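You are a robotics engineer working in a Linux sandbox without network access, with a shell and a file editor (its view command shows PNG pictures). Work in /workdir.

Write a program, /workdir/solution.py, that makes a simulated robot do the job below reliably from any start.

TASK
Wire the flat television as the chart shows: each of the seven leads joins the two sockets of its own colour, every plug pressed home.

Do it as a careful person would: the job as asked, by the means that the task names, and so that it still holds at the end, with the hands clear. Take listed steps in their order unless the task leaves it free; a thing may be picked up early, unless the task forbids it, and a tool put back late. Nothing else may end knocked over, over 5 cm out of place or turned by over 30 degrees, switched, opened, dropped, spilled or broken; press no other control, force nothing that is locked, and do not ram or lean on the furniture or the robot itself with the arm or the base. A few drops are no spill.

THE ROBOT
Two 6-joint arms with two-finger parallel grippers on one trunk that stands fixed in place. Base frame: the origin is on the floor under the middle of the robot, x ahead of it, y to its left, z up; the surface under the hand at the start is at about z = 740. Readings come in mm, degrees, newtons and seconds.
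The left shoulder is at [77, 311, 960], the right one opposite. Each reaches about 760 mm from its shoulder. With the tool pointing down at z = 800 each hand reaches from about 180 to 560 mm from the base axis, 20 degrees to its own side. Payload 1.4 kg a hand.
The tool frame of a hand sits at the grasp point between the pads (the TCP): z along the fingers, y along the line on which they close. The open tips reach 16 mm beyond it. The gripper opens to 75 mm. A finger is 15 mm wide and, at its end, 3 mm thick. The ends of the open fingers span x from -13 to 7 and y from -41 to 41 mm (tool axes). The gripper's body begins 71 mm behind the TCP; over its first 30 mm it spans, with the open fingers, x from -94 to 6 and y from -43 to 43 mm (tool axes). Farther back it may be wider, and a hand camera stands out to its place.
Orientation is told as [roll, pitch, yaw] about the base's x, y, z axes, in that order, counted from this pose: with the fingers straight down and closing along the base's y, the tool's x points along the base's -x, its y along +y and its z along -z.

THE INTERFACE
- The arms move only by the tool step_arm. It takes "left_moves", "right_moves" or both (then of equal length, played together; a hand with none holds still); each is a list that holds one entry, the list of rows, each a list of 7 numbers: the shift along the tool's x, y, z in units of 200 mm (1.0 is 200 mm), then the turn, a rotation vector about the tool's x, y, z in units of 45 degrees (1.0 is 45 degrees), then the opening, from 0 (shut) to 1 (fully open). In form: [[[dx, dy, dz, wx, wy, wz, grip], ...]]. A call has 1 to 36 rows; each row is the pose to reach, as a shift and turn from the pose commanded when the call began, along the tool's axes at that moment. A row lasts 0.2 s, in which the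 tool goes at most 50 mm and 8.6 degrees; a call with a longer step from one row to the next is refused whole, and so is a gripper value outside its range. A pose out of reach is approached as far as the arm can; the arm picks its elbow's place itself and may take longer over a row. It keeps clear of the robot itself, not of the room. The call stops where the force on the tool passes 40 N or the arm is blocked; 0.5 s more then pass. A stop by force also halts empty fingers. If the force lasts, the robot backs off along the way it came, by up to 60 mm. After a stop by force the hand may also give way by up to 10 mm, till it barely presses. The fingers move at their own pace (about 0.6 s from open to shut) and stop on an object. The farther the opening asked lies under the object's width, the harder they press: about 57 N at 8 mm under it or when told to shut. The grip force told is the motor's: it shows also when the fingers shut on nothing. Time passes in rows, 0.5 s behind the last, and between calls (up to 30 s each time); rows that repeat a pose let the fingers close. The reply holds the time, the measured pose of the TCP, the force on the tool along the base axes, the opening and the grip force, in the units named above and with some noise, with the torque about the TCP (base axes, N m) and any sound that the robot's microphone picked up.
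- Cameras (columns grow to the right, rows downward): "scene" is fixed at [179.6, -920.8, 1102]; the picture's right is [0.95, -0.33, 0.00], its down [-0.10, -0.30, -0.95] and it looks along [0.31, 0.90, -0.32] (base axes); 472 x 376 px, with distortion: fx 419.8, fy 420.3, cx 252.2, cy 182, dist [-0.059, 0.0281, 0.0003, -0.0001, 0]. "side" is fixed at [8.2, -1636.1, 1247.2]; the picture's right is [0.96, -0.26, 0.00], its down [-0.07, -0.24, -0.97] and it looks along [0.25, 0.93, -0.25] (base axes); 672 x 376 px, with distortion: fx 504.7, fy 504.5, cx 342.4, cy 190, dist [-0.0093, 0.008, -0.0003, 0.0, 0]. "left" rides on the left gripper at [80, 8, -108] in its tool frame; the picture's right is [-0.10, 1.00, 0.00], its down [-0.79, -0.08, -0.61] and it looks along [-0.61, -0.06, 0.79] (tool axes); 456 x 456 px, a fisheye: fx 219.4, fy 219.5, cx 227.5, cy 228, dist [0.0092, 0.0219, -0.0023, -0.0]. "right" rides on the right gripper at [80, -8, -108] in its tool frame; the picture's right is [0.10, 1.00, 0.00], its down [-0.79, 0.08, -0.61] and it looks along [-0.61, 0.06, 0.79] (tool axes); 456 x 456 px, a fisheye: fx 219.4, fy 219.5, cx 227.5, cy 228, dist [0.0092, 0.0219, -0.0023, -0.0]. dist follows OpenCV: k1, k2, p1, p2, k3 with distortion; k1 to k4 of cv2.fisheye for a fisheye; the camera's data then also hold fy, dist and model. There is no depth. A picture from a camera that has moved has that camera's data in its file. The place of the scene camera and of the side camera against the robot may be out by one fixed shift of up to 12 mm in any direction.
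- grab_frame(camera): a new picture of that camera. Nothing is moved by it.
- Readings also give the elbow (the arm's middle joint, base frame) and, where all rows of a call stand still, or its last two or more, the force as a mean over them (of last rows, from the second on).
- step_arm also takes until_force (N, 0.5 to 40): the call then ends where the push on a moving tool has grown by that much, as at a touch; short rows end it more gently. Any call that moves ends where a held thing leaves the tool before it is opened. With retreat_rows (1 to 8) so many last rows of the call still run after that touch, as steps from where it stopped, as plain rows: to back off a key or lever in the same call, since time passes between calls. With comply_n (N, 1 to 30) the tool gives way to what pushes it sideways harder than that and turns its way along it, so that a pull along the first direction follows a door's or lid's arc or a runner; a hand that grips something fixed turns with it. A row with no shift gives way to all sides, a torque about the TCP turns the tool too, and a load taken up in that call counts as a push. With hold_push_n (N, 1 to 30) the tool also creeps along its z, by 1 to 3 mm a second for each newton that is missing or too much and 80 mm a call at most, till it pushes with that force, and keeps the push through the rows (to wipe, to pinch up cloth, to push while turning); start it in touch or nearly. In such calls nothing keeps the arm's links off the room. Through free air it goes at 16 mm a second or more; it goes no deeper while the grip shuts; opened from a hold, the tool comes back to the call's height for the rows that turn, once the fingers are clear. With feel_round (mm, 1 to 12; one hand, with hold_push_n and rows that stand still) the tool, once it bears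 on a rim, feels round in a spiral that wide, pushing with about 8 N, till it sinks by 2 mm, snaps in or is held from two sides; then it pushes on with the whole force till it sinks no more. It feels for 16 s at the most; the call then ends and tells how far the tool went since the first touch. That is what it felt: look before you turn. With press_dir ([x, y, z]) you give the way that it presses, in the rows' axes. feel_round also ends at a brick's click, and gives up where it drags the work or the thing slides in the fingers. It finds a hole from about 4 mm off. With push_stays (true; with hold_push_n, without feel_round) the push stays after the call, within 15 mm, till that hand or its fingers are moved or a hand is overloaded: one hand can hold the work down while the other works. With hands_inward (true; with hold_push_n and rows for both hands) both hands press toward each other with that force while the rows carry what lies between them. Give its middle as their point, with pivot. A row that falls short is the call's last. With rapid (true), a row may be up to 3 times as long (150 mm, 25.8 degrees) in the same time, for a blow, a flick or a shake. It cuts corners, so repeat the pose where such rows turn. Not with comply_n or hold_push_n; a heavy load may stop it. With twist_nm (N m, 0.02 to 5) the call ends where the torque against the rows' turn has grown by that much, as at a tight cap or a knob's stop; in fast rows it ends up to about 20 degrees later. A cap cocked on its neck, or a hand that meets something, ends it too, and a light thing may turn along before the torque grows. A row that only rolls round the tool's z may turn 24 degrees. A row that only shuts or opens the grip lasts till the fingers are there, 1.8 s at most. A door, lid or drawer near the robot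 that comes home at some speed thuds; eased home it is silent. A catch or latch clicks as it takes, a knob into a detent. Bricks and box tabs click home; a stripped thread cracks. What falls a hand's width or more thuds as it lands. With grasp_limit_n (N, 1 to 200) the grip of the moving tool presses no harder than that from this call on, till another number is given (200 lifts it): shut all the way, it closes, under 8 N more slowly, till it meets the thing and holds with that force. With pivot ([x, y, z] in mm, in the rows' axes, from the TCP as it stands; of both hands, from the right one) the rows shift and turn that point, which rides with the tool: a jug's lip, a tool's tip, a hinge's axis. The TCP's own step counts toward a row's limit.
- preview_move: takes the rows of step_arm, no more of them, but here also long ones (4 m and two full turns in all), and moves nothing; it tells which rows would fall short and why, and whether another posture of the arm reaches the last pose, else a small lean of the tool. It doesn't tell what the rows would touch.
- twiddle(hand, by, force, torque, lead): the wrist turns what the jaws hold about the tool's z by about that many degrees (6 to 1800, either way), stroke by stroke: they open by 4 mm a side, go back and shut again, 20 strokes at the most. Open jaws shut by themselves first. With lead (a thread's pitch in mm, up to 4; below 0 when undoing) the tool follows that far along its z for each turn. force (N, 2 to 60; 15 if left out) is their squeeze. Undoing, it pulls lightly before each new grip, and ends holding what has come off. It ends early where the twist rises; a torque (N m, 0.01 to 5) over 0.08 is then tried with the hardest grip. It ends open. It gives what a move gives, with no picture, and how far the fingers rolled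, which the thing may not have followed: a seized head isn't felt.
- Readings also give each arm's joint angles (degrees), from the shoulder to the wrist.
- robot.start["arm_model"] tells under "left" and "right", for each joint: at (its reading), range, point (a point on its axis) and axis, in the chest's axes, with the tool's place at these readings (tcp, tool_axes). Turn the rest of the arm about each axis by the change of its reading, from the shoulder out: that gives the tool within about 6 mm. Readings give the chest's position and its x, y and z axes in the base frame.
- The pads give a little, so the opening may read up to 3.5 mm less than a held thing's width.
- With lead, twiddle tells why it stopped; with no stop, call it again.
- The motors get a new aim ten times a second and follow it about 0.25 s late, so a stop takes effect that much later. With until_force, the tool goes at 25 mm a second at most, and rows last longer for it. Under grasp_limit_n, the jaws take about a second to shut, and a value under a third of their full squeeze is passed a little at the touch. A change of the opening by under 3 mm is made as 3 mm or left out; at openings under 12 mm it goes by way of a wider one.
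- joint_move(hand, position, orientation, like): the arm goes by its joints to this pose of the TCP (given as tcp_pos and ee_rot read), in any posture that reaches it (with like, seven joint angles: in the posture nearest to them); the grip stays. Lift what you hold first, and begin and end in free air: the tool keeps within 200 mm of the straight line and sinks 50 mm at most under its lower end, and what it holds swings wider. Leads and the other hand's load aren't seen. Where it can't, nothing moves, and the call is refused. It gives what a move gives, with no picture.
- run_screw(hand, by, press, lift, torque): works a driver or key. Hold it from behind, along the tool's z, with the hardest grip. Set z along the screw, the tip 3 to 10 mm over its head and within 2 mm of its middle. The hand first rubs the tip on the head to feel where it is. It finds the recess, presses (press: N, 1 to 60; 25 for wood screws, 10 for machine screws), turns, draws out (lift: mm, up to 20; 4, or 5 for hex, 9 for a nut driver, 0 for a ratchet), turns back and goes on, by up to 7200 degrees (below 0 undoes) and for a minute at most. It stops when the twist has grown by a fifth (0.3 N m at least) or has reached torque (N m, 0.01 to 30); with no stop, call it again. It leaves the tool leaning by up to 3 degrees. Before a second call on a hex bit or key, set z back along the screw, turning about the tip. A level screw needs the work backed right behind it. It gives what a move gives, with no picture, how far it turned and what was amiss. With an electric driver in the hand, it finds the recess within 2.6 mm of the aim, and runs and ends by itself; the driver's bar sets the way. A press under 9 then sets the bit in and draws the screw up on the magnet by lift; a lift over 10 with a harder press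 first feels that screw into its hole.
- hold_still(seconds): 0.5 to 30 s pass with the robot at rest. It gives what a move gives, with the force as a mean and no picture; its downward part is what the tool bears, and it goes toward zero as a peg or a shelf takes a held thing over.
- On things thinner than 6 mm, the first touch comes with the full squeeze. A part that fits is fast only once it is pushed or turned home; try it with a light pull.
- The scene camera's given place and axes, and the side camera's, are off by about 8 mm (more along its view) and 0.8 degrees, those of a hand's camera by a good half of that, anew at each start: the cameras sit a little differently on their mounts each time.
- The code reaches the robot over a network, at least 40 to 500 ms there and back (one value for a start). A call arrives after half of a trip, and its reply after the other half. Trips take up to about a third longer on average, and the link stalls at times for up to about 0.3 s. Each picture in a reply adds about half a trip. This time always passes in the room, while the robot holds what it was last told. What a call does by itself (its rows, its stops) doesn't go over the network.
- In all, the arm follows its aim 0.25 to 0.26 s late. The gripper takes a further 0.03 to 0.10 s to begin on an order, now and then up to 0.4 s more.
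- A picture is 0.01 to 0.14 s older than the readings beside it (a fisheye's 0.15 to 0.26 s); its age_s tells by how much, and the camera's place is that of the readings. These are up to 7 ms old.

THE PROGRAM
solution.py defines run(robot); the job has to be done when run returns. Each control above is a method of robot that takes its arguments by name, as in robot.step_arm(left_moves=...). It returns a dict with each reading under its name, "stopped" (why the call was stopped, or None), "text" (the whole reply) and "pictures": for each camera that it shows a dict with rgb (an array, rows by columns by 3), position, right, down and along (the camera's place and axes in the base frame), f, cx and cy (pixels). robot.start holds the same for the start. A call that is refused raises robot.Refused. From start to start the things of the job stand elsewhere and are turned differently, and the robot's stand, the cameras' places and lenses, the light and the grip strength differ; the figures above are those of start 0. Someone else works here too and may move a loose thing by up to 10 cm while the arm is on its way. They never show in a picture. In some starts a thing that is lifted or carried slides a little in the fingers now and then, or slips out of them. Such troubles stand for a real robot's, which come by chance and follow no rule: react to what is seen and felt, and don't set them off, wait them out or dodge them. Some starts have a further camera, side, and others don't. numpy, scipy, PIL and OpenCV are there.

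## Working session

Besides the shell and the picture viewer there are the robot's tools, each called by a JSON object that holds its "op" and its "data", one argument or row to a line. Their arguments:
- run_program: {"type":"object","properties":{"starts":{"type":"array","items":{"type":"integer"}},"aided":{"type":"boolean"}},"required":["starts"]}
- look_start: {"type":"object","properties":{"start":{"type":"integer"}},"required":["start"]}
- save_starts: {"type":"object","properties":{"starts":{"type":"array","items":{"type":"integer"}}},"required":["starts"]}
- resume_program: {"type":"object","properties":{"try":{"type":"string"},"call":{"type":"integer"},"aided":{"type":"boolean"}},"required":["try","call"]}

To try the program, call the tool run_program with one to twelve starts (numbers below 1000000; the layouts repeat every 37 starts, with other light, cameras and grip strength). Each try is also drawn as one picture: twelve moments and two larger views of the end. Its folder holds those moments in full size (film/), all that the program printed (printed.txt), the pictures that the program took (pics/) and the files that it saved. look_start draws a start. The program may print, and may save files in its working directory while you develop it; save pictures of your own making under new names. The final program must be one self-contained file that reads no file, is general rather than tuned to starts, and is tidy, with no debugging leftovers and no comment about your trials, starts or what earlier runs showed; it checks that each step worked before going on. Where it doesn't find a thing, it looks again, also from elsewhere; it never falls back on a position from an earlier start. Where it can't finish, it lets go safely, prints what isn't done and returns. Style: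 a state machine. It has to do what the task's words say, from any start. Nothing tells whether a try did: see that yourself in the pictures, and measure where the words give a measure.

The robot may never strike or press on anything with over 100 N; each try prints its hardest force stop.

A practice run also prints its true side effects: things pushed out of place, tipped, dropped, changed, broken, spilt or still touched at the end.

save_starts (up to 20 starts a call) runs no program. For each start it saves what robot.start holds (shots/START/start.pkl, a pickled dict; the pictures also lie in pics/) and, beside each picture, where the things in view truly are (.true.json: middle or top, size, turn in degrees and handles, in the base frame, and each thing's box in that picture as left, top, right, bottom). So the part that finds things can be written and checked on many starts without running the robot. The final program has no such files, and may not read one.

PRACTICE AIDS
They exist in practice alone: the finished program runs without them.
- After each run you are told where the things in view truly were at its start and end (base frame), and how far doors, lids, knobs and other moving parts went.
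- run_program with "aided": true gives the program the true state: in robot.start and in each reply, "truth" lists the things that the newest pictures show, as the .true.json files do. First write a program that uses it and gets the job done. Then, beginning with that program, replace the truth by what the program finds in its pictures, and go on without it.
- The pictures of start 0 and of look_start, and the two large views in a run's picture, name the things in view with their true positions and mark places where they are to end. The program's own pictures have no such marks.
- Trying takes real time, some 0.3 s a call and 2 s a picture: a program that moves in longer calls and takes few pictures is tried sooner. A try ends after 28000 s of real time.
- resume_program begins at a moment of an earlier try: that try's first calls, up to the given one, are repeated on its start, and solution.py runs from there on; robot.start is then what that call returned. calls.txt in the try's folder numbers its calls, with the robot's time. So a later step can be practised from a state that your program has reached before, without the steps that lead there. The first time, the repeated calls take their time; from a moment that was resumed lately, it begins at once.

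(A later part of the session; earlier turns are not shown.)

```bash
cd /workdir && wc src/*.py && cat src/f_job.py
```

```text
   143    699   5047 src/a_base.py
   616   4519  34381 src/b_see.py
   349   2495  18429 src/c_plan.py
   154    914   7901 src/d_move.py
   232   1892  15073 src/e_cell.py
   571   3597  30463 src/f_job.py
     4      3     39 src/z_run.py
  2069  14119 111333 total
# ---------------------------------------------------------------- the job

EMPTY_GAP, CABLE_GAP = 0.25, 4.0
BLUR_DEPTH, TOUCH_HEIGHT = 4.0, 1.6
MOST_SETBACKS, SETBACKS_PER_TURN = 24, 8

# Each go at a socket: how far behind and beside the slot's middle the tip lands, and how far the plug leans.
NARROW_LANDINGS = ((5, 2.6, LEAN), (5, 3, LEAN), (1.5, 2.6, LEAN + 3), (8.5, 2.2, LEAN + 3), (5, 3.5, LEAN + 5), (-2, 2.6, LEAN))
WIDE_LANDINGS = ((5.5, 4, LEAN + 2), (5.5, 4, LEAN + 2), (2, 4, LEAN + 5), (9, 4, LEAN - 2), (6, 4, LEAN + 9), (-1, 4, LEAN))
# Each push on a plug that has entered: the force, and the leans and spins through which the plug is rocked.
PUSHES = ((22, [(0, 0, 0)]), (24, [(0, 0, 5), (0, 0, -5), (0, 0, 0)]), (28, [(-4, 0, 0), (4, 3, 0), (0, -3, 0)]),
          (32, [(0, 0, 8), (0, 0, -8), (0, 0, 0)]), (37, [(0, 0, 0)]))


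class Job(Cell):
    """The state machine: each state is a method that does one step, checks it, and returns the next state."""

    def __init__(self, robot):
        super().__init__(robot)
        self.order, self.lies, self.fallen, self.decoys = [], {}, set(), []
        self.hand = self.wanted = self.berth = self.seen_tv = self.failed = None
        self.setbacks, self.grudges, self.in_a_row = Counter(), Counter(), 0
        self.depth = dict.fromkeys(HANDS, BLUR_DEPTH)

    def run(self):
        state = self.survey
        while state:
            try:
                state, done = state(), state
                if done not in (self.decide, self.recover):
                    self.in_a_row = 0
            except (Setback, self.arms.robot.Refused) as setback:
                print(f"{self.colour or 'start'}, {state.__name__}: {setback}")
                self.setbacks[self.colour] += 1
                self.failed, self.in_a_row = state, self.in_a_row + 1
                state = self.recover if self.setbacks[self.colour] < MOST_SETBACKS + 6 else None
        missing = [colour for colour in SOCKETS if not self.wired(colour)]
        print(f"Not wired: {', '.join(missing)}." if missing else "All seven leads are wired.")

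    def wired(self, colour):
        return {(colour, 0), (colour, 1)} <= self.room.seated

    # ---- looking round and deciding

    def survey(self):
        """Calibrate cameras and arms on the television, find the leads, and settle their order."""
        arms, room = self.arms, self.room
        for hand in HANDS:
            arms.jump(hand, PARK[hand])
        for hand in HANDS:
            arms.grip(hand, FULL_OPEN)
            for x in (330, 420, 500):
                if arms.calibrate(hand):
                    break
                self.look_at(hand, (x, 480 * SIDE[hand], TABLE_Z), 330)
        sightings = []
        for hand in HANDS:
            side = SIDE[hand]
            for yaw, pitch, distance, aside in ((0, 5, 360, 0), (-45, 20, 270, 0), (15, 0, 250, 70), (-90, 25, 230, -50),
                                                (-85, 45, 190, 0)):
                known = any(seen[0] == hand for seen in sightings)
                view = self.look_at(hand, put(room.tv, [(0, aside * side, 0)])[0], distance, yaw * side, pitch)
                tv, found = find_tv(view, room.tv, 15 if known else 80)
                if found > 0.6:
                    sightings.append((hand, arms.joints(hand) - arms.offset[hand], inv(view.tool) @ tv))
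                    offsets, room.tv = fit_offsets(sightings, tv)
                    arms.correct(offsets)
        if min(sum(seen[0] == hand for seen in sightings) for hand in HANDS) < 3:
            raise Setback("the television was not seen well enough")
        scores = dict.fromkeys(SOCKETS, 0.45)
        for x in (290, 500):
            middle = place(room.tv)[1]
            self.travel({hand: self.viewpoint(hand, (x, middle + 340 * SIDE[hand], TABLE_Z), 360) for hand in HANDS})
            for view in [arms.look(hand) for hand in HANDS]:
                for colour in (colour for colour in SOCKETS if scores[colour] < 0.9):
                    path, score = find_lead(view, colour, room.on_table)
                    if score > scores[colour]:
                        scores[colour], self.lies[colour] = score, path.mean(0)
        self.order = plan_order(room)
        return self.decide

    def nearer(self, point):
        return "left" if point[1] > place(self.room.tv)[1] else "right"

    def decide(self):
        """Choose the lead, the way to wire it and the next step, from what is seated and what is held."""
        if not self.holds:
            waiting = self.waiting()
            if self.arms.heard["pop"] or not waiting:
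                self.colour = None
                return self.inspect
            colour = min(waiting, key=lambda colour: self.setbacks[colour] // SETBACKS_PER_TURN)
            self.colour, self.in_a_row = colour, self.in_a_row * (colour == self.colour)
        ways = self.ways()
        if not self.holds:
            self.berth = ways[0][1]
            return self.unplug if self.anchors() else self.fetch
        cost, self.berth, take = self.best_way(self.holds, ways)
        if cost > ways[0][0] + 5:
            return self.lay_down
        if not take:
            return self.seat
        self.hand, self.wanted, hanging = take
        return self.take_hanging if hanging else self.take_over

    def waiting(self):
        return [colour for colour in self.order if not self.wired(colour) and self.setbacks[colour] < MOST_SETBACKS]

    def ways(self):
        """The ways to wire the lead at hand, from the cheapest on; berths at which something went wrong cost more."""
        return sorted(((cost + self.grudges[first.name] + self.grudges[second.name], first, second)
                       for cost, first, second in wirings(self.room, self.colour)), key=lambda way: way[0])[:40]

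    def best_way(self, holds, ways):
        """From these holds on: the least cost, the berth that is next to serve, and the take that comes before that."""
        choices, anchored = [], bool(self.anchors())
        for cost, first, second in ways:
            wanted = {second.hand: second.hold}
            if not anchored:
                wanted = {OTHER[first.hand]: Hold.usual(True, TONGUE_TILT), **wanted, first.hand: first.hold}
            effort, take = route(tuple(map(holds.get, HANDS)), tuple(map(wanted.get, HANDS)), anchored,
                                 0.4 + self.grudges[self.colour])
            choices.append((cost + effort, second if anchored else first, take))
        return min(choices, key=lambda choice: choice[0])

    # ---- fetching a lead

    def locate(self):
        """Find the lead at hand; returns the hand on that side, its view, the lead's course, and the ground under it."""
        room, colour, best = self.room, self.colour, (0.0,)
        beside = [flat_ground(np.array([x, place(room.tv)[1] + side * y, 0]))
                  for y in (300, 480) for x in (290, 500) for side in (1, -1)]
        spots = [*beside, *put(room.tv, [(0, 90, 0), (0, -90, 0)])]
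        if colour in self.lies:
            spots = sorted([self.lies[colour] - 30 * X, *spots], key=lambda spot: norm(spot - self.lies[colour]))
        if colour not in self.fallen:
            spots.sort(key=lambda spot: room.off_tv(spot) < -20)
        alike = put(room.tv, [(*xy, 0) for name, pair in SOCKETS.items() if HUES.get(name) == HUES.get(colour) for xy in pair])

        def anywhere(points):
            free = norm(points[..., None, :] - alike).min(-1) > 17
            return free & (room.on_table(points) | (room.off_tv(points) < 40))

        for count, spot in enumerate(spots):
            hand = self.nearer(spot)
            self.arms.opening[hand] = FULL_OPEN
            view = self.look_at(hand, room.ground(spot), 320)
            searches = [(room.on_table, flat_ground)] + [(anywhere, room.ground)] * bool(room.off_tv(spot) < (60 if colour in self.fallen else -20))
            for allowed, ground in searches:
                path, score = find_lead(view, colour, allowed, ground, True, self.decoys)
                best = max(best, (score, hand, view, path, ground), key=lambda found: found[0])
            if best[0] > max(0.74 - 0.04 * count, 0.5):
                break
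        if best[0] < 0.35:
            self.decoys.clear()
            raise Setback("the lead was not found")
        self.lies[colour] = best[3].mean(0)
        return best[1:]

    def fetch(self):
        """Pick the lead up by one of its plugs."""
        arms, ways = self.arms, self.ways()

        @cache
        def effort(hand, hold):
            return self.best_way({hand: hold}, ways)[0] - ways[0][0] + 0.1 * self.in_a_row * RANDOM.normal()

        _, view, whole, ground = self.locate()
        cost, tool, hold, hand, end = min(((*self.plan_pick(hand, view, lying_plug(path), False, effort), hand, path[0])
                                           for path in (whole, whole[::-1]) for hand in HANDS), key=lambda pick: pick[0])
        if cost > 8:
            self.decoys += [whole[0], whole[-1]]
            raise Setback("the lead lies out of reach")
        arms.opening[hand] = PICK_GAP
        self.travel({hand: shift(0, 0, 40) @ tool @ shift(0, 0, -35), OTHER[hand]: PARK[OTHER[hand]]})
        arms.glide(hand, tool @ shift(0, 0, -45))
        view = arms.look(hand)
        path, score = find_lead(view, self.colour, lambda points: norm(points - end) < 28, ground, False)
        if score < 0.4:
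            self.decoys.append(end)
            raise Setback("the lead is no longer there")
        lying = lying_plug(path)
        plug = self.spot(view, lying, (4, 4, 4, 5, 8, 45), height=lying[2, 3])
        plug = lying if plug is None else plug
        _, tool, self.wanted = self.plan_pick(hand, view, plug, abs(plug[2, 0]) > 0.75, effort)
        self.take(hand, plug, tool, height=lying[2, 3])
        arms.glide(hand, shift(0, 0, 30) @ arms.tool(hand), step=12)
        self.decoys = []
        over = place(tool) + (whole[0] + whole[-1] - 2 * end) * [0.55, 0.55, 0] + 285 * Z

        def rate(x):
            lifted = shift(over + x[:, :3]) @ attitude(heading(-tool[:3, 0]), x[:, 3])
            return self.room.strain(Posture.at(hand, lifted, 13)) + np.square(x / [200, 200, 60, 150]).sum(-1), lifted

        self.travel({hand: best_of(rate, [np.zeros(4)], np.array([50, 50, 15, 20.0]), 100)[1]}, load=False)
        self.check_grasp(hand)
        return self.decide

    # ---- taking a plug

    def spot(self, view, plug, *spreads, plane=None, height=None):
        """The plug's pose in a picture, or None; it is sought more widely till it fits well.

        One picture hardly shows how far off it is, which the height of a lying plug helps to tell, nor how its axis
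        tilts toward the camera, which the plane settles in which a picture from another side showed the axis.
        """
        best, score = None, 0.4
        for spread in spreads:
            if score < 0.62:
                best, score = max((best, score), find_plug(view, self.colour, plug, spread), key=lambda fit: fit[1])
        if best is None:
            return None
        way, axis = unit(place(best) - view.eye), best[:3, 2]
        if height is not None:
            return shift(way * np.clip(height - best[2, 3], -4, 4) / way[2]) @ best
        line = np.cross(axis_plane(view, best), 0 * Z if plane is None else plane)
        if norm(line) > 0.4:
            tilt = turn(np.cross(axis, unit(line) * np.sign(line @ axis)), np.degrees(1))
            return frame((tilt @ best)[:3, :3], place(best))
        return best

    def take(self, hand, plug, goal, hanging=False, **hints):
        """Steer the open fingers to the wanted grip by pictures taken on the way, and shut them."""
        arms, wanted, target, unseen = self.arms, self.wanted, place(plug), 0
        for back in (26, 12, 0, 0, 0, 0):
            better = self.plan_grip(hand, wanted, plug)[1] if hanging and back else goal
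            if norm(untwist(inv(goal) @ better)[3:]) < 30:
                goal = better
            if back or norm(place(plug) - target) < 9:
                target = place(plug)
            elif hanging:
                # The gripper's body has met the cable; laid flatter, it stands back from it.
                goal = goal @ turn(Y, -3)
            goal = frame(goal[:3, :3], target) @ shift(-place(wanted.plug))
            if inverse(hand, goal)[1] < 2:
                raise Setback("the plug is out of reach")
            arms.close_in(hand, goal @ shift(0, 0, -back), arms.run_up(hand, goal, goal @ shift(0, 0, -16)))
            spreads = ((6, 6, 5, 3, 3, 12 + back / 2), (12, 12, 9, 9, 9, 30)) if hanging else ((5, 5, 4, 2, 2, 4),)
            seen = self.spot(arms.look(hand), plug, *spreads, **hints)
            plug, unseen = (plug, unseen + 1) if seen is None else (seen, unseen)
            miss = norm(place(inv(arms.tool(hand)) @ plug - wanted.plug) / [2, 3, 2.5])
            if not back and miss < 1.2:
                break
        if miss > 3.5 or unseen > 2 and hanging:
            raise Setback("the fingers do not get round the plug")
        hold = Hold(inv(arms.tool(hand)) @ plug)
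        arms.grip(hand, 0)
        if not (self.holds or wanted.fills(arms.gap(hand))):
            wanted = Hold.usual(not wanted.wide, round(wanted.tilt))
        if not wanted.fills(arms.gap(hand)):
            self.let_go(hand, TAKE_GAP if hanging else PICK_GAP)
            raise Setback("the plug is not well between the fingers")
        self.holds[hand] = hold.squared(wanted.wide)
        if len(self.holds) > 1 and not (self.measure_grasp(hand, arms.look(hand), 1.0) and self.holds[hand].suits(wanted)):
            self.let_go(hand, TAKE_GAP)
            raise Setback("the plug sits badly in the fingers")

    def measure_grasp(self, hand, view, doubt):
        """Find how the plug sits in the fingers; returns whether it was made out.

        Its distance from the camera and its tilt show poorly, so they only change as far as they are in doubt.
        """
        hold, tilt = self.holds[hand], doubt ** 2 / 3
        spread = (doubt, 0.5, 2, 0.7, tilt, 0.7) if hold.wide else (0.5, doubt, 2, tilt, 0.7, 0.7)
        prior = view.tool @ hold.squared(hold.wide).plug
        plug, found = find_plug(view, self.colour, prior, spread)
        if doubt < 1 and (found < 0.3 or norm(place(plug) - place(prior)) > 2):
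            return self.measure_grasp(hand, view, 3.0)
        if found > 0.25:
            self.holds[hand] = Hold(inv(view.tool) @ plug, hold.spoilt)
        return found > 0.25

    def check_grasp(self, hand):
        """See whether a plug that was carried is still in the fingers, and how it sits now."""
        if self.arms.gap(hand) < CABLE_GAP:
< truncated lines 284-299 >
...el({OTHER[hand]: tool, hand: self.plan_lowering(hand, tool)})
        self.let_go(hand, TAKE_GAP)
        self.setbacks[self.colour] += 0.5

    def take_hanging(self):
        """A hand takes the plug that hangs from the other hand, which turns it till it can be gripped."""
        arms, hand, wanted, seen = self.arms, self.hand, self.wanted, None
        wide, close = [(18, 18, 18, 14, 14, 60), (30, 30, 30, 25, 25, 60)], [(8, 8, 6, 8, 8, 25), (16, 16, 14, 18, 18, 60)]
        for limit in np.arange(0.8, 1.7, 0.1):
            cost, tool, plug, grip = self.plan_offer(OTHER[hand], wanted, seen)
            if cost > 5:
                break
            if hand in self.holds:
                self.lower(hand, tool)
            arms.opening[hand] = TAKE_GAP
            self.travel({OTHER[hand]: tool, hand: grip @ shift(0, 0, -70)})
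            arms.call("hold_still", seconds=1.5)
            view = arms.look(hand)
            seen = self.spot(view, plug, *wide)
            if seen is None:
                self.travel({hand: self.plan_glance(hand, plug, grip)})
                view = arms.look(hand)
                seen = self.spot(view, plug, *wide)
            if seen is None:
                raise Setback("the hanging plug is not to be seen")
            cost, grip = self.plan_grip(hand, wanted, seen)
            if cost > limit + 0.2:
                continue
            stations = [self.plan_glance(hand, seen, grip)] * bool(abs(axis_plane(view, seen) @ grip[:3, 1]) > 0.75)
            for station in [*stations, grip @ shift(0, 0, -45)]:
                plane = axis_plane(view, seen)
                self.travel({hand: station})
                view = arms.look(hand)
                better = self.spot(view, seen, *close, plane=plane)
                seen = seen if better is None else better
            cost, grip = self.plan_grip(hand, wanted, seen)
            if cost < limit and norm(untwist(inv(arms.tool(hand)) @ grip)[3:]) < 35:
                self.take(hand, seen, grip, True, plane=plane)
                return self.decide
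        raise Setback("the hands cannot meet at the hanging plug")

    def take_over(self):
        """A hand takes the plug out of the other hand's fingers."""
        arms, hand, giver = self.arms, self.hand, OTHER[self.hand]
        if hand in self.holds:
            self.lower(hand)
        cost, tool, grip = self.plan_pass(giver, self.wanted)
        if cost > 5:
            raise Setback("the hands cannot meet at the held plug")
        arms.opening[hand] = PASS_GAP
        self.travel({giver: tool, hand: grip @ shift(0, 0, -55)})
        self.check_grasp(giver)
        held = arms.tool(giver) @ self.holds[giver].plug
        grip = min((held @ turn(Z, roll) @ inv(self.wanted.plug) for roll in (0, 180)), key=lambda pose: np.abs(pose - grip).sum())
        plug = self.spot(arms.look(hand), held, (6, 6, 6, 3, 3, 4), (12, 12, 12, 6, 6, 8))
        self.take(hand, held if plug is None else plug, grip)
        self.let_go(giver, PICK_GAP)
        self.check_grasp(hand)
        return self.decide

    # ---- seating a plug

    def track(self, hand):
        """Take a picture close to the television, and find the television in it anew."""
        view = self.arms.look(hand)
        tv, found = view.fit(TV_SHARP.outline, self.seen_tv, self.seen_tv, [10, 10, 10, 3, 3, 3], (6, 4, 3, 2, 2, 1.5))
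        if found < 0.5:
            tv, found = max((tv, found), track_tv(view, self.room.tv, 5, 1.2), key=lambda fit: fit[1])
        if found < 0.42:
            moved, score = find_tv(view, self.room.tv, 80)
            x, y, *_, yaw = untwist(inv(self.room.tv) @ moved)
            if score > 0.6 and np.hypot(x, y) + 3 * abs(yaw) > 12:
                self.room.tv = self.room.tv @ shift(x, y, 0) @ turn(Z, yaw)
                raise Setback("the television has been moved")
        if found < 0.35:
            raise Setback("the sockets cannot be made out")
        self.seen_tv = tv
        return view

    def sight(self):
        """Look at the held plug and its socket; returns the tip's place at the mouth, and the line of sight to it."""
        berth, hand = self.berth, self.berth.hand
        view = self.track(hand)
        if not (self.measure_grasp(hand, view, 0.05) and self.holds[hand].suits(berth.hold, 3)):
            raise Setback("the plug has shifted in the fingers")
        tip = put(view.tool @ self.holds[hand].plug, [PLUG_TIP * Z])[0]
        # Blur makes the plug look smaller, and so farther off against the sockets, than it is.
        self.seen_tv = shift(self.depth[hand] * unit(tip - view.eye)) @ self.seen_tv
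        tip, eye = put(inv(berth.mouth(self.seen_tv)), [tip, view.eye])
        return tip, unit(tip - eye)

    def tool_for(self, tip, *leans):
        return self.berth.plug(self.seen_tv, np.array(tip, float), *leans) @ inv(self.holds[self.berth.hand].plug)

    def bear(self, *stages):
        """Press the tip through stages, each (place at the mouth, leans, force, rows); returns whether it has snapped."""
        mouth = self.berth.mouth(self.seen_tv)
        self.arms.push(self.berth.hand, *((self.tool_for(tip, *leans), put(mouth, [tip])[0], mouth[:3, :3] @ force, rows)
                                          for tip, leans, force, rows in stages))
        return self.arms.heard["snap"] > 0

    def land(self, aim, leans):
        """Set the leaning plug's tip down on a point of the socket's mouth; returns whether it could be steered there."""
        hand, tool = self.berth.hand, self.tool_for(aim, *leans)
        away = self.arms.run_up(hand, tool, shift(0, 0, 10) @ tool)
        for height in (9, 7, 7, 7, 7):
            self.arms.close_in(hand, self.tool_for(aim + height * Z, *leans), away)
            miss = norm((self.sight()[0] - aim - height * Z) / [3, 2.2, 3])
            if miss < 1:
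                break
        if miss < 2.5:
            self.arms.close_in(hand, self.tool_for(aim, *leans), away)
        return miss < 2.5

    def feel(self, aim, leans):
        """Touch the mouth, which tells how far from the camera the tip truly is; returns whether it has landed well."""
        hand = self.berth.hand
        self.bear((aim, leans, (1, np.sign(leans[1]), -6), 2))
        tip, way = self.sight()
        error = np.clip((tip[2] - TOUCH_HEIGHT) / way[2], -7, 7)
        self.depth[hand] = np.clip(self.depth[hand] + 0.8 * error, BLUR_DEPTH - 9, BLUR_DEPTH + 9)
        if abs(error) < 2.5:
            return True
        self.arms.glide(hand, self.tool_for(aim + 16 * Z, *leans), step=10)
        self.sight()
        return self.land(aim, leans)

    def enter(self, aim, leans):
        """Slide the tongue's low corner into a corner of the slot and stand the plug up; returns whether it is in."""
        across, along = self.berth.cornering(np.sign(leans[1]))
        halfway, upright = aim * (Y if self.berth.hold.wide else X), np.multiply(along, (0.6, 0.5, 1.3))
        if self.bear((aim, leans, (1, np.sign(leans[1]), -6), 2), (halfway, leans, across, 5), (-1.5 * Z, leans, along, 5),
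                     (-1.5 * Z, leans, along, 1), (-3 * Z, (), upright, 7)):
            return True
        tip, way = self.sight()
        return abs(tip[1]) < 1.6 and abs(tip[0]) < 8 and tip[2] - tip[0] * way[2] / way[0] < 0.8

    def press(self):
        """Push the entered plug, ever harder and rocking it a little; returns whether it has snapped home."""
        home, thrust = (SEAT_HEIGHT - PLUG_TIP) * Z, self.berth.thrust(self.seen_tv)[1]
        for force, rocking in PUSHES:
            if self.arms.heard["snap"] or self.bear(*((home, leans, force * thrust, 4) for leans in rocking)):
                break
        return self.bear((home, (), 4 * thrust, 3), (home, (), thrust, 1))

    def seat(self):
        """Bring the held plug to its socket and press it home."""
        arms, berth = self.arms, self.berth
        hand, helper, sides = berth.hand, OTHER[berth.hand], berth.sides(self.room)
        self.seen_tv, arms.heard["snap"] = self.room.tv, 0
        self.travel({hand: self.tool_for(HOVER * Z, LEAN, sides[0]),
                     helper: self.plan_escort(berth, sides) if helper in self.holds else PARK[helper]})
        arms.glide(hand, self.tool_for(35 * Z, LEAN, sides[0]))
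        self.sight()
        for count, (back, aside, lean) in enumerate(WIDE_LANDINGS if berth.hold.wide else NARROW_LANDINGS):
            side = sides[-(count % 3 == 2)]
            go = np.array([-back, -aside * np.sign(side), 0.5]), (lean, side)
            if self.land(*go) and (count % 3 != 1 or self.feel(*go)) and self.enter(*go) and self.press():
                return self.release
            tool = arms.tool(hand)
            arms.glide(hand, tool, shift(0, 0, 12) @ tool, shift(0, 0, 24) @ tool, step=10)
        raise Setback("the plug does not go in")

    def release(self):
        """Let go of the plug that has snapped home."""
        self.room.seated.add(self.berth.key)
        self.let_go(self.hand, 26)
        self.rise(self.hand)
        return self.decide

    def rise(self, hand):
        """Lift a hand out from among the cables; where one holds it back, go down again and try from a little aside."""
        arms = self.arms
        low = shift(0, 0, 15) @ arms.tool(hand)
        for aside in 45 * level(heading(low[:3, 2]) + np.array([0, 0, 90, -90, 180])) * [[0], [1], [1], [1], [1]]:
            foot = shift(aside) @ low
            top = shift(0, 0, 60) @ foot
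            arms.glide(hand, foot, top)
            if norm(put(arms.tool(hand), [0 * Z, CAMERA]) - put(top, [0 * Z, CAMERA])).max() < 28 or inverse(hand, top)[1] < 0:
                break
            arms.glide(hand, foot, low)

    # ---- setbacks and the end

    def unplug(self):
        """Pull the lead's seated plug out again, as the way to get hold of its loose end."""
        arms, berth = self.arms, self.berth
        hand, self.seen_tv = berth.hand, self.room.tv
        arms.opening[hand] = 32
        tool = berth.seated(self.seen_tv) @ inv(berth.hold.plug)
        self.travel({hand: tool @ shift(0, 0, -55), OTHER[hand]: PARK[OTHER[hand]]})
        away = arms.run_up(hand, tool, tool @ shift(0, 0, -16))
        for back in (28, 10, 0):
            self.track(hand)
            tool = berth.seated(self.seen_tv) @ inv(berth.hold.plug) @ shift(-1, 0, 2)
            arms.close_in(hand, tool @ shift(0, 0, -back), away)
        arms.grip(hand, 0)
        tool = arms.tool(hand)
        for force in (18, 23, 28, 33, 38) if berth.hold.fills(arms.gap(hand)) else ():
            arms.push(hand, (tool, place(tool @ berth.hold.plug), force * Z, 5))
            if arms.heard.pop("pop", 0):
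                self.room.seated.discard(berth.key)
                self.holds[hand] = berth.hold
                arms.glide(hand, shift(0, 0, 110) @ tool)
                self.measure_grasp(hand, arms.look(hand), 3.0)
                return self.decide
        arms.glide(hand, tool)
        self.let_go(hand, 32)
        raise Setback("the plug does not come out")

    def lay_down(self):
        """Let go of the lead; unless one end is seated, put it down on the table on the side of the hand that holds it."""
        hand = max(self.holds, key=self.arms.gap)
        if OTHER[hand] in self.holds:
            self.lower(OTHER[hand])
        if self.anchors():
            self.let_go(hand, 26)
            return self.decide
        x, y, _ = place(self.room.tv)
        end, way = np.array([max(x - 50, 300), y + 285 * SIDE[hand], TABLE_Z]), level(35 * SIDE[hand])
        outs = np.array([220, 220, 140, 65, 0])
        outs = outs if self.holds[hand].tilt > 0 else 220 - outs
        course = [shift(end + out * way + up * Z) @ attitude(heading(way), 0.18 * out) for out, up in zip(outs, (270, 210, 140, 70, 25))]
        self.travel({hand: course[0], OTHER[hand]: PARK[OTHER[hand]]})
        self.arms.glide(hand, *course[1:])
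        self.let_go(hand, 26)
        self.lies[self.colour] = end + 80 * way
        return self.decide

    def recover(self):
        """Take stock of what is still held and step back; the longer a step fails, the further back it starts again."""
        arms, failed = self.arms, self.failed
        if not self.order:
            return self.survey if self.in_a_row < 4 else self.finish
        if failed == self.take_over and len(self.holds) == 2 and norm(place(arms.tool("left") - arms.tool("right"))) < 50:
            self.let_go(min(HANDS, key=lambda hand: (arms.gap(hand) > CABLE_GAP, hand != self.hand)), PASS_GAP)
        for hand in HANDS:
            tool = arms.tool(hand)
            if hand in self.holds and arms.gap(hand) < EMPTY_GAP:
                del self.holds[hand]
                self.lies[self.colour] = self.room.ground(place(tool))
                self.fallen.add(self.colour)
            if failed == self.seat and arms.heard["snap"] and hand == self.berth.hand:
                return self.release
            if hand not in self.holds and arms.opening[hand] < 20:
                arms.grip(hand, 26)
            if self.room.clearance(place(tool)) < 45:
                self.rise(hand)
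            elif hand not in self.holds and failed not in (self.fetch, self.recover):
                arms.glide(hand, tool @ shift(0, 0, -45))
        if failed in (self.take_hanging, self.take_over, self.seat, self.unplug):
            self.grudges[self.berth.name] += 0.25
        if failed == self.take_hanging:
            self.grudges[self.colour] += 0.2
        if failed == self.seat and self.in_a_row >= 2 and self.berth.hand in self.holds:
            self.holds[self.berth.hand] = Hold(self.holds[self.berth.hand].plug, spoilt=True)
        stuck = self.in_a_row >= (6 if self.anchors() else 4) or self.setbacks[self.colour] >= MOST_SETBACKS
        if any(stuck or arms.gap(hand) < CABLE_GAP for hand in self.holds):
            return self.lay_down
        return self.decide

    def inspect(self):
        """Look over the seated plugs, at the end and after the sound of one that came out."""
        self.arms.heard["pop"], doubtful = 0, set(self.room.seated)
        for side, yaw, pitch in product((1, -1), (0, -60), (10, 35)):
            hand = next((hand for hand in HANDS[::side] if hand not in self.holds), None)
            keys = [key for key in doubtful if side * SOCKETS[key[0]][key[1]][1] > -50]
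            if hand and keys:
                self.arms.opening[hand], self.seen_tv = FULL_OPEN, self.room.tv
                target = np.mean([place(self.room.socket(*key)) for key in keys], 0)
                self.look_at(hand, target, 240, yaw * SIDE[hand], pitch)
                view = self.track(hand)
                doubtful -= {key for key in doubtful if is_plugged(view, key[0], self.seen_tv @ shift(*SOCKETS[key[0]][key[1]], 0))}
        self.room.seated -= doubtful
        return self.decide if self.holds or self.waiting() else self.finish

    def finish(self):
        self.travel(PARK)
        return None
```

```bash
cd /workdir && sed -n 280,302p src/f_job.py && cat src/d_move.py && cat src/e_cell.py
```

```text
        """Open a hand and draw it back."""
        self.holds.pop(hand, None)
        if self.arms.opening[hand] != opening:
            self.arms.grip(hand, opening)
        tool = self.arms.tool(hand)
        self.arms.glide(hand, tool @ shift(0, 0, -20), tool @ shift(0, 0, -45), step=15)

    def lower(self, hand, tool=None):
        """Let one hand's end of the lead down till it hangs from the other hand, which goes to this pose."""
        if tool is None:
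            tool = self.plan_offer(OTHER[hand], Hold.usual(False, EASY_TILT))[1]
        self.travel({OTHER[hand]: tool, hand: self.plan_lowering(hand, tool)})
        self.let_go(hand, TAKE_GAP)
        self.setbacks[self.colour] += 0.5

    def take_hanging(self):
        """A hand takes the plug that hangs from the other hand, which turns it till it can be gripped."""
        arms, hand, wanted, seen = self.arms, self.hand, self.wanted, None
        wide, close = [(18, 18, 18, 14, 14, 60), (30, 30, 30, 25, 25, 60)], [(8, 8, 6, 8, 8, 25), (16, 16, 14, 18, 18, 60)]
        for limit in np.arange(0.8, 1.7, 0.1):
            cost, tool, plug, grip = self.plan_offer(OTHER[hand], wanted, seen)
            if cost > 5:
                break
# ---------------------------------------------------------------- moving

FRICTION = np.array([0.4, 1.1, 0.8, 0.8, 0.8, 0.6])
PLAY = np.array([0.6, 0.8, 0.8, 1.5, 1.3, 2.0])
SAG = np.array([0, -0.5, -0.3, 0.2, 0, 0])
FULL_OPEN = 75.0
PARK = {hand: shift(300, 430 * SIDE[hand], 1020) @ DOWN for hand in HANDS}


class Setback(Exception):
    """A step did not work out; the state machine looks again and decides anew."""


def read_pose(reading, hand):
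    rot = Rotation.from_euler("xyz", reading[hand + "_ee_rot"], degrees=True).as_matrix()
    return frame(rot, reading[hand + "_tcp_pos"]) @ DOWN


def picture_pose(picture):
    u, _, v = np.linalg.svd(np.array([picture["right"], picture["down"], picture["along"]], float).T)
    return frame(u @ v, picture["position"])


def table_colour(view):
    """The colour that a neutral grey as bright as the table has in this picture."""
    pixels = view.rgb[view.free[..., 0] > 0]
    red, blue = (pixels[:, i] / (pixels[:, 1] + 1) for i in (0, 2))
    pixels = pixels[(red > 0.8) & (red < 1.15) & (blue > 0.78) & (blue < 1.12)]
    return np.median(pixels[pixels[:, 1] >= np.percentile(pixels[:, 1], 60)], 0) / TABLE_TINT


class Arms:
    """Both arms, commanded in joint angles, and their cameras."""

    def __init__(self, robot):
        self.robot, self.reading, self.heard = robot, robot.start, Counter()
        self.offset = {hand: np.zeros(6) for hand in HANDS}
        self.aim = {hand: self.joints(hand) for hand in HANDS}
        self.opening = {hand: FULL_OPEN for hand in HANDS}
        self.sag = {hand: SAG.copy() for hand in HANDS}
        self.mount = {hand: inv(read_pose(robot.start, hand)) @ picture_pose(robot.start["pictures"][hand])
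                      for hand in HANDS}
        self.balance = {hand: np.ones(3) for hand in HANDS}

    def joints(self, hand):
        return inverse(hand, read_pose(self.reading, hand))[0] + self.offset[hand]

    def tool(self, hand):
        return forward(hand, self.joints(hand))

    def gap(self, hand):
        return self.reading[hand + "_finger_gap"]

    def correct(self, offsets):
        """From now on, count each arm's joint angles with these offsets to its readings."""
        for hand in HANDS:
            self.aim[hand] = self.aim[hand] + offsets[hand] - self.offset[hand]
        self.offset = offsets

    def call(self, control, **arguments):
        """Use one of the robot's controls, and note the sounds that its reply tells of."""
        reply = getattr(self.robot, control)(**arguments)
        lines = [line for line in reply["text"].split("\n") if "heard" in line]
        self.heard.update(sound for line in lines for sound in ("snap", "pop") if sound in line)
        return reply

    def look(self, hand):
        self.picture = self.call("grab_frame", camera=hand)["pictures"][hand]
        return View(self.picture, self.tool(hand), self.mount[hand], self.gap(hand), self.balance[hand])

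    def calibrate(self, hand):
        """Find a camera's colour cast and its place on the hand; it has to look at the table."""
        self.balance[hand] = np.ones(3)
        self.balance[hand] = table_colour(self.look(hand))
        view = View(self.picture, self.tool(hand), self.mount[hand], self.gap(hand), self.balance[hand])
        mount, found = calibrate_mount(view, self.mount[hand])
        if found > 0.6:
            self.mount[hand] = mount
        return found > 0.6

    def jump(self, hand, pose):
        """Go to a pose, as the readings count it, by an absolute command, which later steps count from."""
        angles = Rotation.from_matrix((pose @ DOWN)[:3, :3]).as_euler("xyz", degrees=True)
        self.reading = self.call("joint_move", hand=hand, position=place(pose).tolist(), orientation=angles.tolist(),
                                 like=list(self.reading[hand + "_joint angles"]))
        self.aim[hand] = inverse(hand, pose)[0] + self.offset[hand]

    def stay(self, hand):
        """Tell an arm to stay where it has got to, since a move that was cut short leaves its aim unknown."""
        self.aim[hand] = self.joints(hand)
        with suppress(self.robot.Refused):
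            self.jump(hand, forward(hand, np.clip(self.joints(hand) - self.offset[hand], JOINT_LOW + 2, JOINT_HIGH - 2)))

    def play(self, rows, firm=False):
        """Send rows of joint aims, equally many for each hand named; a firm move may be cut short."""
        for first in range(0, len(next(iter(rows.values()))), 36):
            moves, last = {}, {}
            for hand, aims in rows.items():
                aims = np.clip(aims[first:first + 36] - self.offset[hand], JOINT_LOW + 1, JOINT_HIGH - 1)
                steps = inv(forward(hand, self.aim[hand] - self.offset[hand])) @ forward(hand, aims)
                moves[hand + "_moves"] = [[[*map(float, untwist(step) / ([200] * 3 + [45] * 3)),
                                            self.opening[hand] / FULL_OPEN] for step in steps]]
                last[hand] = aims[-1] + self.offset[hand]
            self.reading = self.call("step_arm", **moves)
            self.aim.update(last)
            stopped = self.reading["stopped"] or "hand out of reach" in self.reading["text"] and "out of reach"
            if stopped:
                for hand in rows:
                    self.stay(hand)
                if firm and "left the tool" not in stopped and "other arm" not in stopped:
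                    return
                raise Setback(f"a move was stopped ({stopped})")

    def sweep(self, stations, step=36.0, hold=1, firm=False):
        """Pass through joint angles, in step for the hands named, in rows that the robot accepts."""
        rows = {hand: [self.aim[hand]] for hand in stations}
        for goals in zip(*stations.values()):
            goals, count = {hand: goal + self.sag[hand] for hand, goal in zip(stations, goals)}, 1
            for hand, goal in goals.items():
                poses = forward(hand, np.linspace(rows[hand][-1], goal, 5))
                hops = np.array([untwist(hop) for hop in inv(poses[:-1]) @ poses[1:]])
                count = max(count, np.ceil(4 * max(norm(hops[:, :3]).max() / step, norm(hops[:, 3:]).max() / 7.6)))
            for hand, goal in goals.items():
                rows[hand] += list(np.linspace(rows[hand][-1], goal, int(count) + 1)[1:])
        self.play({hand: aims[1:] + aims[-1:] * hold for hand, aims in rows.items()}, firm)

    def glide(self, hand, *poses, step=25.0):
        self.sweep({hand: list(inverse(hand, np.array(poses))[0])}, step, firm=True)

    def run_up(self, hand, pose, start):
        """The joint steps from a pose back to a start, each long enough to take up the joint's play."""
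        away = inverse(hand, start)[0] - inverse(hand, pose)[0]
        return np.where(away < 0, -1, 1) * np.maximum(np.abs(away), PLAY)

    def close_in(self, hand, pose, away):
        """Reach a pose closely: back off, then creep up, so that friction acts the same way each time."""
        goal, drag = inverse(hand, pose)[0], -np.sign(away) * FRICTION
        creep = [goal + drag + away * share for share in (0.85, 0.6, 0.38, 0.2, 0.08, 0)]
        self.sweep({hand: [goal + away - drag] * 2 + creep}, 20, hold=2)
        self.sag[hand] = np.clip(self.sag[hand] + 0.6 * (goal - self.joints(hand)), SAG - 2.5 * PLAY, SAG + 2.5 * PLAY)

    def push(self, hand, *stages):
        """Lead the soft joints beyond poses, so that the hand presses; a stage is (pose, point, force, rows)."""
        aims = [self.aim[hand] - self.sag[hand]]
        for pose, point, force, rows in stages:
            q = inverse(hand, pose)[0]
            aims += list(np.linspace(aims[-1], q + pressing(hand, q, point, force), rows + 1)[1:])
        self.sweep({hand: aims[1:]}, hold=2, firm=True)

    def grip(self, hand, opening):
        self.opening[hand] = opening
        self.play({hand: [self.aim[hand]] * 6})


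# ---------------------------------------------------------------- both arms and the lead between them

class Cell:
    """The arms in the room, what they hold of the lead at hand, and the moves that have to respect both."""

    def __init__(self, robot):
        self.arms, self.room = Arms(robot), Room()
        self.colour, self.holds = None, {}

    def posture(self, hand):
        return Posture(hand, self.arms.joints(hand), self.arms.opening[hand])

    def anchors(self):
        """The backs of this lead's seated plugs."""
        return [place(self.room.socket(*key)) + (SEAT_HEIGHT + PLUG_BACK) * Z
                for key in self.room.seated if key[0] == self.colour]

    def load_cost(self, postures):
        """The cost of pulling the held lead taut, of catching it with the free hand, or of dragging it over things."""
        ends, cost = self.anchors() + [hold.outlet(postures[hand].tool)[0] for hand, hold in self.holds.items()], 0
        if self.holds and len(ends) > 1:
            cost = 3 * lack(cable_length(self.colour) - norm(ends[0] - ends[1]), 25)
        if len(self.holds) == 1:
            hand, = self.holds
            cable = self.free_cable(hand, postures[hand].tool)[..., 3::3, :]
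            cost += 0.5 * lack(postures[OTHER[hand]].distance(cable, 12), 15)
            cost += (len(ends) == 1) * lack(self.room.headroom(cable[..., -1, :]) - PLUG_BACK - PLUG_TIP, 70)
        return cost

    def travel(self, goals, load=True):
        """Bring the hands to their goals by a way that keeps clear of everything; an arm without a goal stays."""
        start = np.concatenate([self.arms.joints(hand) for hand in HANDS])
        end = np.concatenate([inverse(hand, goals[hand])[0] if hand in goals else self.arms.joints(hand) for hand in HANDS])
        free = np.repeat([hand in goals for hand in HANDS], 6)

        def course(x, count):
            t = np.linspace(0, 1, count + 2)[1:-1, None]
            paced = t + np.tanh(x[:, None, 12:]).repeat(6, -1) * np.sin(np.pi * t) / np.pi
            return start + (end - start) * paced + free * x[:, None, :12] * np.sqrt(np.sin(np.pi * t))

        def cost(x):
            q = course(x, 11)
            postures = {hand: Posture(hand, q[..., 6 * i:6 * i + 6], self.arms.opening[hand]) for i, hand in enumerate(HANDS)}
            total = sum(self.room.strain(postures[hand]) for hand in goals) + postures["left"].crowding(postures["right"])
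            return (total + load * self.load_cost(postures)).mean(-1) + np.square(x[:, :12] / 100).sum(-1)

        x = np.zeros(14)
        if cost(x[None])[0] > 0.03:
            x, _ = optimise(cost, x, np.array([8, 8, 10, 12, 10, 12] * 2 + [0.7, 0.7]), 160)
        count = int(np.clip(np.abs(end - start).max() / 8 + np.abs(x[:12]).max() / 3, 1, 9))
        q = np.vstack([course(x[None], count)[0], end])
        self.arms.sweep({hand: list(q[:, 6 * i:6 * i + 6]) for i, hand in enumerate(HANDS) if hand in goals})

    def viewpoint(self, hand, target, distance, yaw=0.0, pitch=0.0):
        """A pose, near the one asked for, from which the hand's camera has a free view of the target."""
        def poses(x):
            return shift(target) @ attitude(x[:, 0], x[:, 1]) @ shift(-CAMERA - x[:, 2:] * unit(Z - 0.12 * X))

        def cost(x):
            posture = Posture.at(hand, poses(x), self.arms.opening[hand])
            return (self.room.strain(posture, 45) + (OTHER[hand] in self.holds) * posture.crowding(self.posture(OTHER[hand]), 60)
                    + 0.05 * np.square((x - wanted) / spread).sum(-1))

        wanted, spread = np.array([yaw, pitch, distance]), np.array([30, 15, 40.0])
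        return poses(optimise(cost, wanted, spread, 100)[0][None])[0]

    def look_at(self, hand, target, distance, yaw=0.0, pitch=0.0):
        """Take a picture of the target; the other hand makes way unless it holds the lead."""
        idle = {other: PARK[other] for other in HANDS if other not in self.holds}
        self.travel({**idle, hand: self.viewpoint(hand, target, distance, yaw, pitch)})
        return self.arms.look(hand)

    def free_cable(self, hand, tool):
        """Points on the cable from a hand to the lead's other plug, which is seated or hangs."""
        hold, anchors = self.holds[hand], self.anchors()
        start, way = hold.outlet(tool)
        if anchors:
            return cable_curve(start, way, anchors[0], Z, 13)
        return cable_curve(start, 0.45 * way, place(hold.far(tool, self.colour)) + PLUG_BACK * Z, Z, 13)

    def offering(self, holder, tool):
        """The cost of holding the lead out at a stack of poses, and points on its free cable."""
        room, hold, posture, cable = self.room, self.holds[holder], Posture.at(holder, tool, 8), self.free_cable(holder, tool)
        cost = room.strain(posture) + room.strain(Posture.at(holder, tool @ shift(0, 0, -45), 26))
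        cost += 0.3 * lack(posture.distance(cable[:, 4:], 2), 15)
        if self.anchors():
            return cost + 2 * lack(cable_length(self.colour) - norm(np.diff(cable, axis=-2)).sum(-1) + 5, 22), cable
        return cost + lack(room.clearance(cable[:, -1]), 125) + lack(room.headroom(cable[:, -1]), 85) + hold.draping(tool), cable

    def meeting(self, holder, tool, plug, wanted, rolls):
        """For each roll about a plug's axis, and a stack of offers of that plug: the other hand's cost and pose for a grip."""
        offer, pose = Posture.at(holder, tool, 8), plug @ turn(Z, np.array(rolls, float)[:, None]) @ inv(wanted.plug)
        postures = [Posture.at(OTHER[holder], pose @ shift(0, 0, -back), TAKE_GAP) for back in (0, 55)]
        return sum(self.room.strain(posture) + posture.jostling(offer) for posture in postures), pose

    def reaching(self, holder, tool, plug, wanted, rolls):
        """The same for a hanging plug, which gives way if the gripper's body meets its cable."""
        cost, pose = self.meeting(holder, tool, plug, wanted, rolls)
        if self.colour == "white":
            cost += 0.3 * self.room.before_chart(put(pose, [CAMERA])[..., 0, :], place(plug))
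        start, way = self.holds[holder].outlet(tool)
        cable = cable_curve(start, 0.45 * way, place(plug) - PLUG_BACK * plug[..., :3, 2], -plug[..., :3, 2], 17)
        return cost + 1.5 * lack(box_distance(put(inv(pose), cable), *GRIPPER_BODY).min(-1), 22), pose

    def plan_offer(self, holder, wanted, seen=None):
        """The cost, and poses of the holder, of the plug that hangs from it, and of the other hand as it grips.

        The cable twists as the holder turns, which makes the plug's roll a matter of chance.
        """
        hold, side, now = self.holds[holder], SIDE[holder], self.arms.tool(holder)
        drift = np.eye(4) if seen is None else inv(hold.far(now, self.colour)) @ seen
        usual, spread = np.array([350, 40 * side, 1040, -75 * side, 45, 0]), np.array([60, 70, 35, 35, 20, 55.0])

        def rate(x):
            tool = shift(x[:, :3]) @ attitude(*x[:, 3:].T)
            plug = hold.far(tool, self.colour) @ drift
            cost = self.offering(holder, tool)[0] + 0.004 * np.square((x - usual) / spread).sum(-1)
            grips, poses = self.reaching(holder, tool, plug, wanted, range(0, 360, 30))
            turned = norm((tool - now)[:, 2, :3])
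            if seen is not None:
                cost += np.square((inverse(holder, tool)[0] - self.arms.joints(holder)) / 250).sum(-1) + 0.3 * np.square(turned)
            doubt = 1000 if seen is None else 10 + 35 * turned + 0.1 * norm(place(tool - now))
            chances = np.exp(-np.square(np.array([[0], [30], [60], [90], [60], [30]]) / doubt) / 2)
            risks = 1.2 * np.tanh(np.minimum(grips[:6], grips[6:]) / 1.2)
            cost += (chances * risks).sum(0) / chances.sum(0) + 0.05 * grips.min(0)
            return cost, tool, plug, poses[grips.argmin(0), np.arange(len(x))]

        if seen is not None:
            return best_of(rate, [np.r_[place(now), attitude_angles(now)]], spread, 200)
        starts = [usual + [0, 0, 40, yaw * side, -5, roll * side] for yaw, roll in ((0, 0), (50, 110), (110, -70))]
        return best_of(rate, starts, spread, 100)

    def plan_grip(self, hand, wanted, plug):
        """The cost and pose of the best grip on a hanging plug; the pads square one that is a little askew."""
        askew, holder = np.linspace(-1, 1, 9) * (10 if wanted.wide else 16), OTHER[hand]
        costs, poses = self.reaching(holder, self.arms.tool(holder)[None], plug[None], wanted, np.r_[askew, askew + 180])
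        costs = costs[:, 0] + 0.2 * np.square(np.tile(askew, 2) / askew[-1])
        best = np.argmin(costs + 0.05 * np.square(poses[:, 0] - self.arms.tool(hand))[:, :3, :3].sum((1, 2)))
        return costs[best], poses[best, 0]

    def plan_pass(self, holder, wanted):
        """The cost, and poses of the holder and of the other hand as that takes the plug out of its fingers.

        The cable must neither hide the plug from that hand nor be in its way.
        """
        hold, side, anchors = self.holds[holder], SIDE[holder], self.anchors()
        usual = np.r_[anchors[0] + 140 * Z if anchors else (350, 0, 1040), -75 * side, 60, 0]

        def rate(x):
            tool = shift(x[:, :3]) @ attitude(*x[:, 3:].T)
            cost, cable = self.offering(holder, tool)
            grips, poses = self.meeting(holder, tool, tool @ hold.plug, wanted, (0, 180))
            eye = put(poses, [CAMERA - 20 * Z])
            sight = eye + np.linspace(0, 0.8, 5)[:, None] * (put(tool, [place(hold.plug)]) - eye)
            grips += 0.5 * lack(norm(cable[:, 2:, None] - sight[:, :, None]).min((2, 3)), 30)
            grips += 0.3 * np.tanh(lack(Posture.at(OTHER[holder], poses, TAKE_GAP).distance(cable[:, 3:], 2), 15))
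            cost += grips.min(0) + np.square((inverse(holder, tool)[0] - self.arms.joints(holder)) / 400).sum(-1)
            return cost, tool, poses[grips.argmin(0), np.arange(len(x))]

        starts = [usual + [0, 0, 0, yaw * side, 0, roll] for yaw in (-25, 40) for roll in (-110, 0, 110)]
        return best_of(rate, starts, np.array([70, 70, 30, 30, 25, 45.0]), 160)

    def plan_pick(self, hand, view, plug, wide, effort):
        """The cost, pose and hold of the best grip on a lying plug; effort(hand, hold) tells what a hold leaves to do."""
        room, tilts = self.room, np.r_[54:127:11, -100:-49:10]
        holds = [Hold.usual(wide, tilt) for tilt in tilts]
        flat = shift(place(plug)) @ turn(Z, heading(plug[:3, 2])) @ turn(Y, 90) @ turn(Z, 180 * (tilts > 0) + 90 * (not wide))
        tool = flat @ inv(np.array([hold.plug for hold in holds]))
        posture = Posture.at(hand, tool, PICK_GAP)
        fingers = put(tool, [(x, y, z) for x, _, z, _ in FINGER_BALLS[:6] for y in (-19, -15, -11, 11, 15, 19)])
        under = fingers * [1, 1, 0] + (plug[2, 3] - 2) * Z
        crowded = (clutter(view, self.colour, under) * ramp(fingers[..., 2] - plug[2, 3], 16, 4)).sum(-1)
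        if room.off_tv(place(plug)) < 0:
            beside = posture.distance(put(room.tv, [(*xy, -5) for pair in SOCKETS.values() for xy in pair]), 11)
        else:
            beside = (room.clearance(posture.balls, False) - RADII).min(-1)
        cost = (room.strain(posture, 12, FINGERS) + room.strain(Posture.at(hand, shift(0, 0, 60) @ tool, PICK_GAP))
                + 3 * lack(beside, 6) + np.tanh(crowded / 6) + np.square((np.abs(tilts) - 85) / 90)
                + [effort(hand, hold) for hold in holds])
        best = np.argmin(cost)
        return cost[best], tool[best], holds[best]

    def plan_glance(self, hand, plug, grip):
        """A pose near a grip from which the hand's camera sees the plug from aside, and so its tilt in that grip."""
        roll, aside = (a.ravel() for a in np.meshgrid(np.arange(-70, 71, 10.0), np.arange(-70, 71, 35.0)))
        poses = plug @ turn(Z, roll) @ inv(plug) @ grip @ shift(0, aside, -60)
        posture, holder, eye = Posture.at(hand, poses, TAKE_GAP), self.posture(OTHER[hand]), put(poses, [CAMERA])
        sight = eye + np.linspace(0, 0.8, 7)[:, None] * (place(plug) - eye)
        cost = (self.room.strain(posture) + posture.crowding(holder, 25) + lack(holder.distance(sight, 0), 20)
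                + 4 * lack(np.abs(unit(place(plug) - eye[:, 0]) @ grip[:3, 1]), 0.85) + np.square(roll / 200) + np.square(aside / 400))
        return poses[np.argmin(cost)]

    def plan_lowering(self, hand, tool):
        """A pose in which a hand's end of the lead hangs almost straight down from the other hand at this pose."""
        hold, other, now = self.holds[hand], self.holds[OTHER[hand]], self.arms.joints(hand)
        keeper, (start, out) = Posture.at(OTHER[hand], tool, 2), other.outlet(tool)
        length, spread = cable_length(self.colour), np.array([40, 40, 10, 10, 120.0])

        def rate(x):
            line = shift(start) @ DOWN @ turn(x[:, :3] * [1, 1, 0])
            bend = np.arccos(np.clip(line[:, :3, 2] @ out, -1, 1))
            plug = (line @ shift(0, 0, length - 12 - 20 * (bend - np.sin(bend)))
                    @ turn(x[:, 2:] * [1, 1, 0]) @ turn(Z, x[:, 4]) @ shift(0, 0, PLUG_BACK))
            pose = plug @ inv(hold.plug)
            postures = [Posture.at(hand, pose @ shift(0, 0, -back), 26) for back in (0, 45)]
            cost = 1.5 * sum(self.room.strain(posture) + keeper.crowding(posture) for posture in postures)
            cost += lack(self.room.headroom(place(plug)), 60) + 0.04 * np.square(x[:, :4] / spread[:4]).sum(-1)
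            cost += lack(keeper.distance(put(line, np.outer((0.3, 0.5, 0.7), length * Z)), 2), 10)
            return cost + np.square((postures[0].q - now) / 500).sum(-1), pose

        return best_of(rate, np.outer(range(0, 360, 90), np.eye(5)[4]), spread, 120)[1]

    def plan_escort(self, berth, sides):
        """The pose in which the helper keeps its end of the lead slack while the other hand seats its plug."""
        helper, tv = OTHER[berth.hand], self.room.tv
        busy = [berth.postures(tv, lean).q for lean in sides] + [berth.aims(tv, np.outer((12, 30), berth.thrust(tv)[1])).q]
        busy += [berth.aims(tv, berth.cornering(np.sign(lean)), LEAN, lean).q for lean in sides]
        busy, hold = Posture(berth.hand, np.vstack(busy)[:, None], 22), self.holds[helper]
        back = place(berth.seated(tv)) + PLUG_BACK * Z
        usual, spread = np.r_[back + [0, 80 * SIDE[helper], 110], -75 * SIDE[helper], 60, 0], np.array([55, 55, 30, 35, 22, 45.0])

        def cost(x):
            tool = shift(x[:, :3]) @ attitude(*x[:, 3:].T)
            posture, cable = Posture.at(helper, tool, self.arms.opening[helper]), cable_curve(*hold.outlet(tool), back, Z)
            spare = cable_length(self.colour) - norm(np.diff(cable, axis=-2)).sum(-1)
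            return (self.room.strain(posture) + posture.crowding(busy, 50).max(0) + 2 * lack(spare + 5, 20)
                    + lack(self.room.headroom(place(tool @ hold.plug)), 60) + 0.02 * np.square((x - usual) / spread).sum(-1))

        x, _ = optimise(cost, usual, spread)
        return shift(x[:3]) @ attitude(*x[3:])
```

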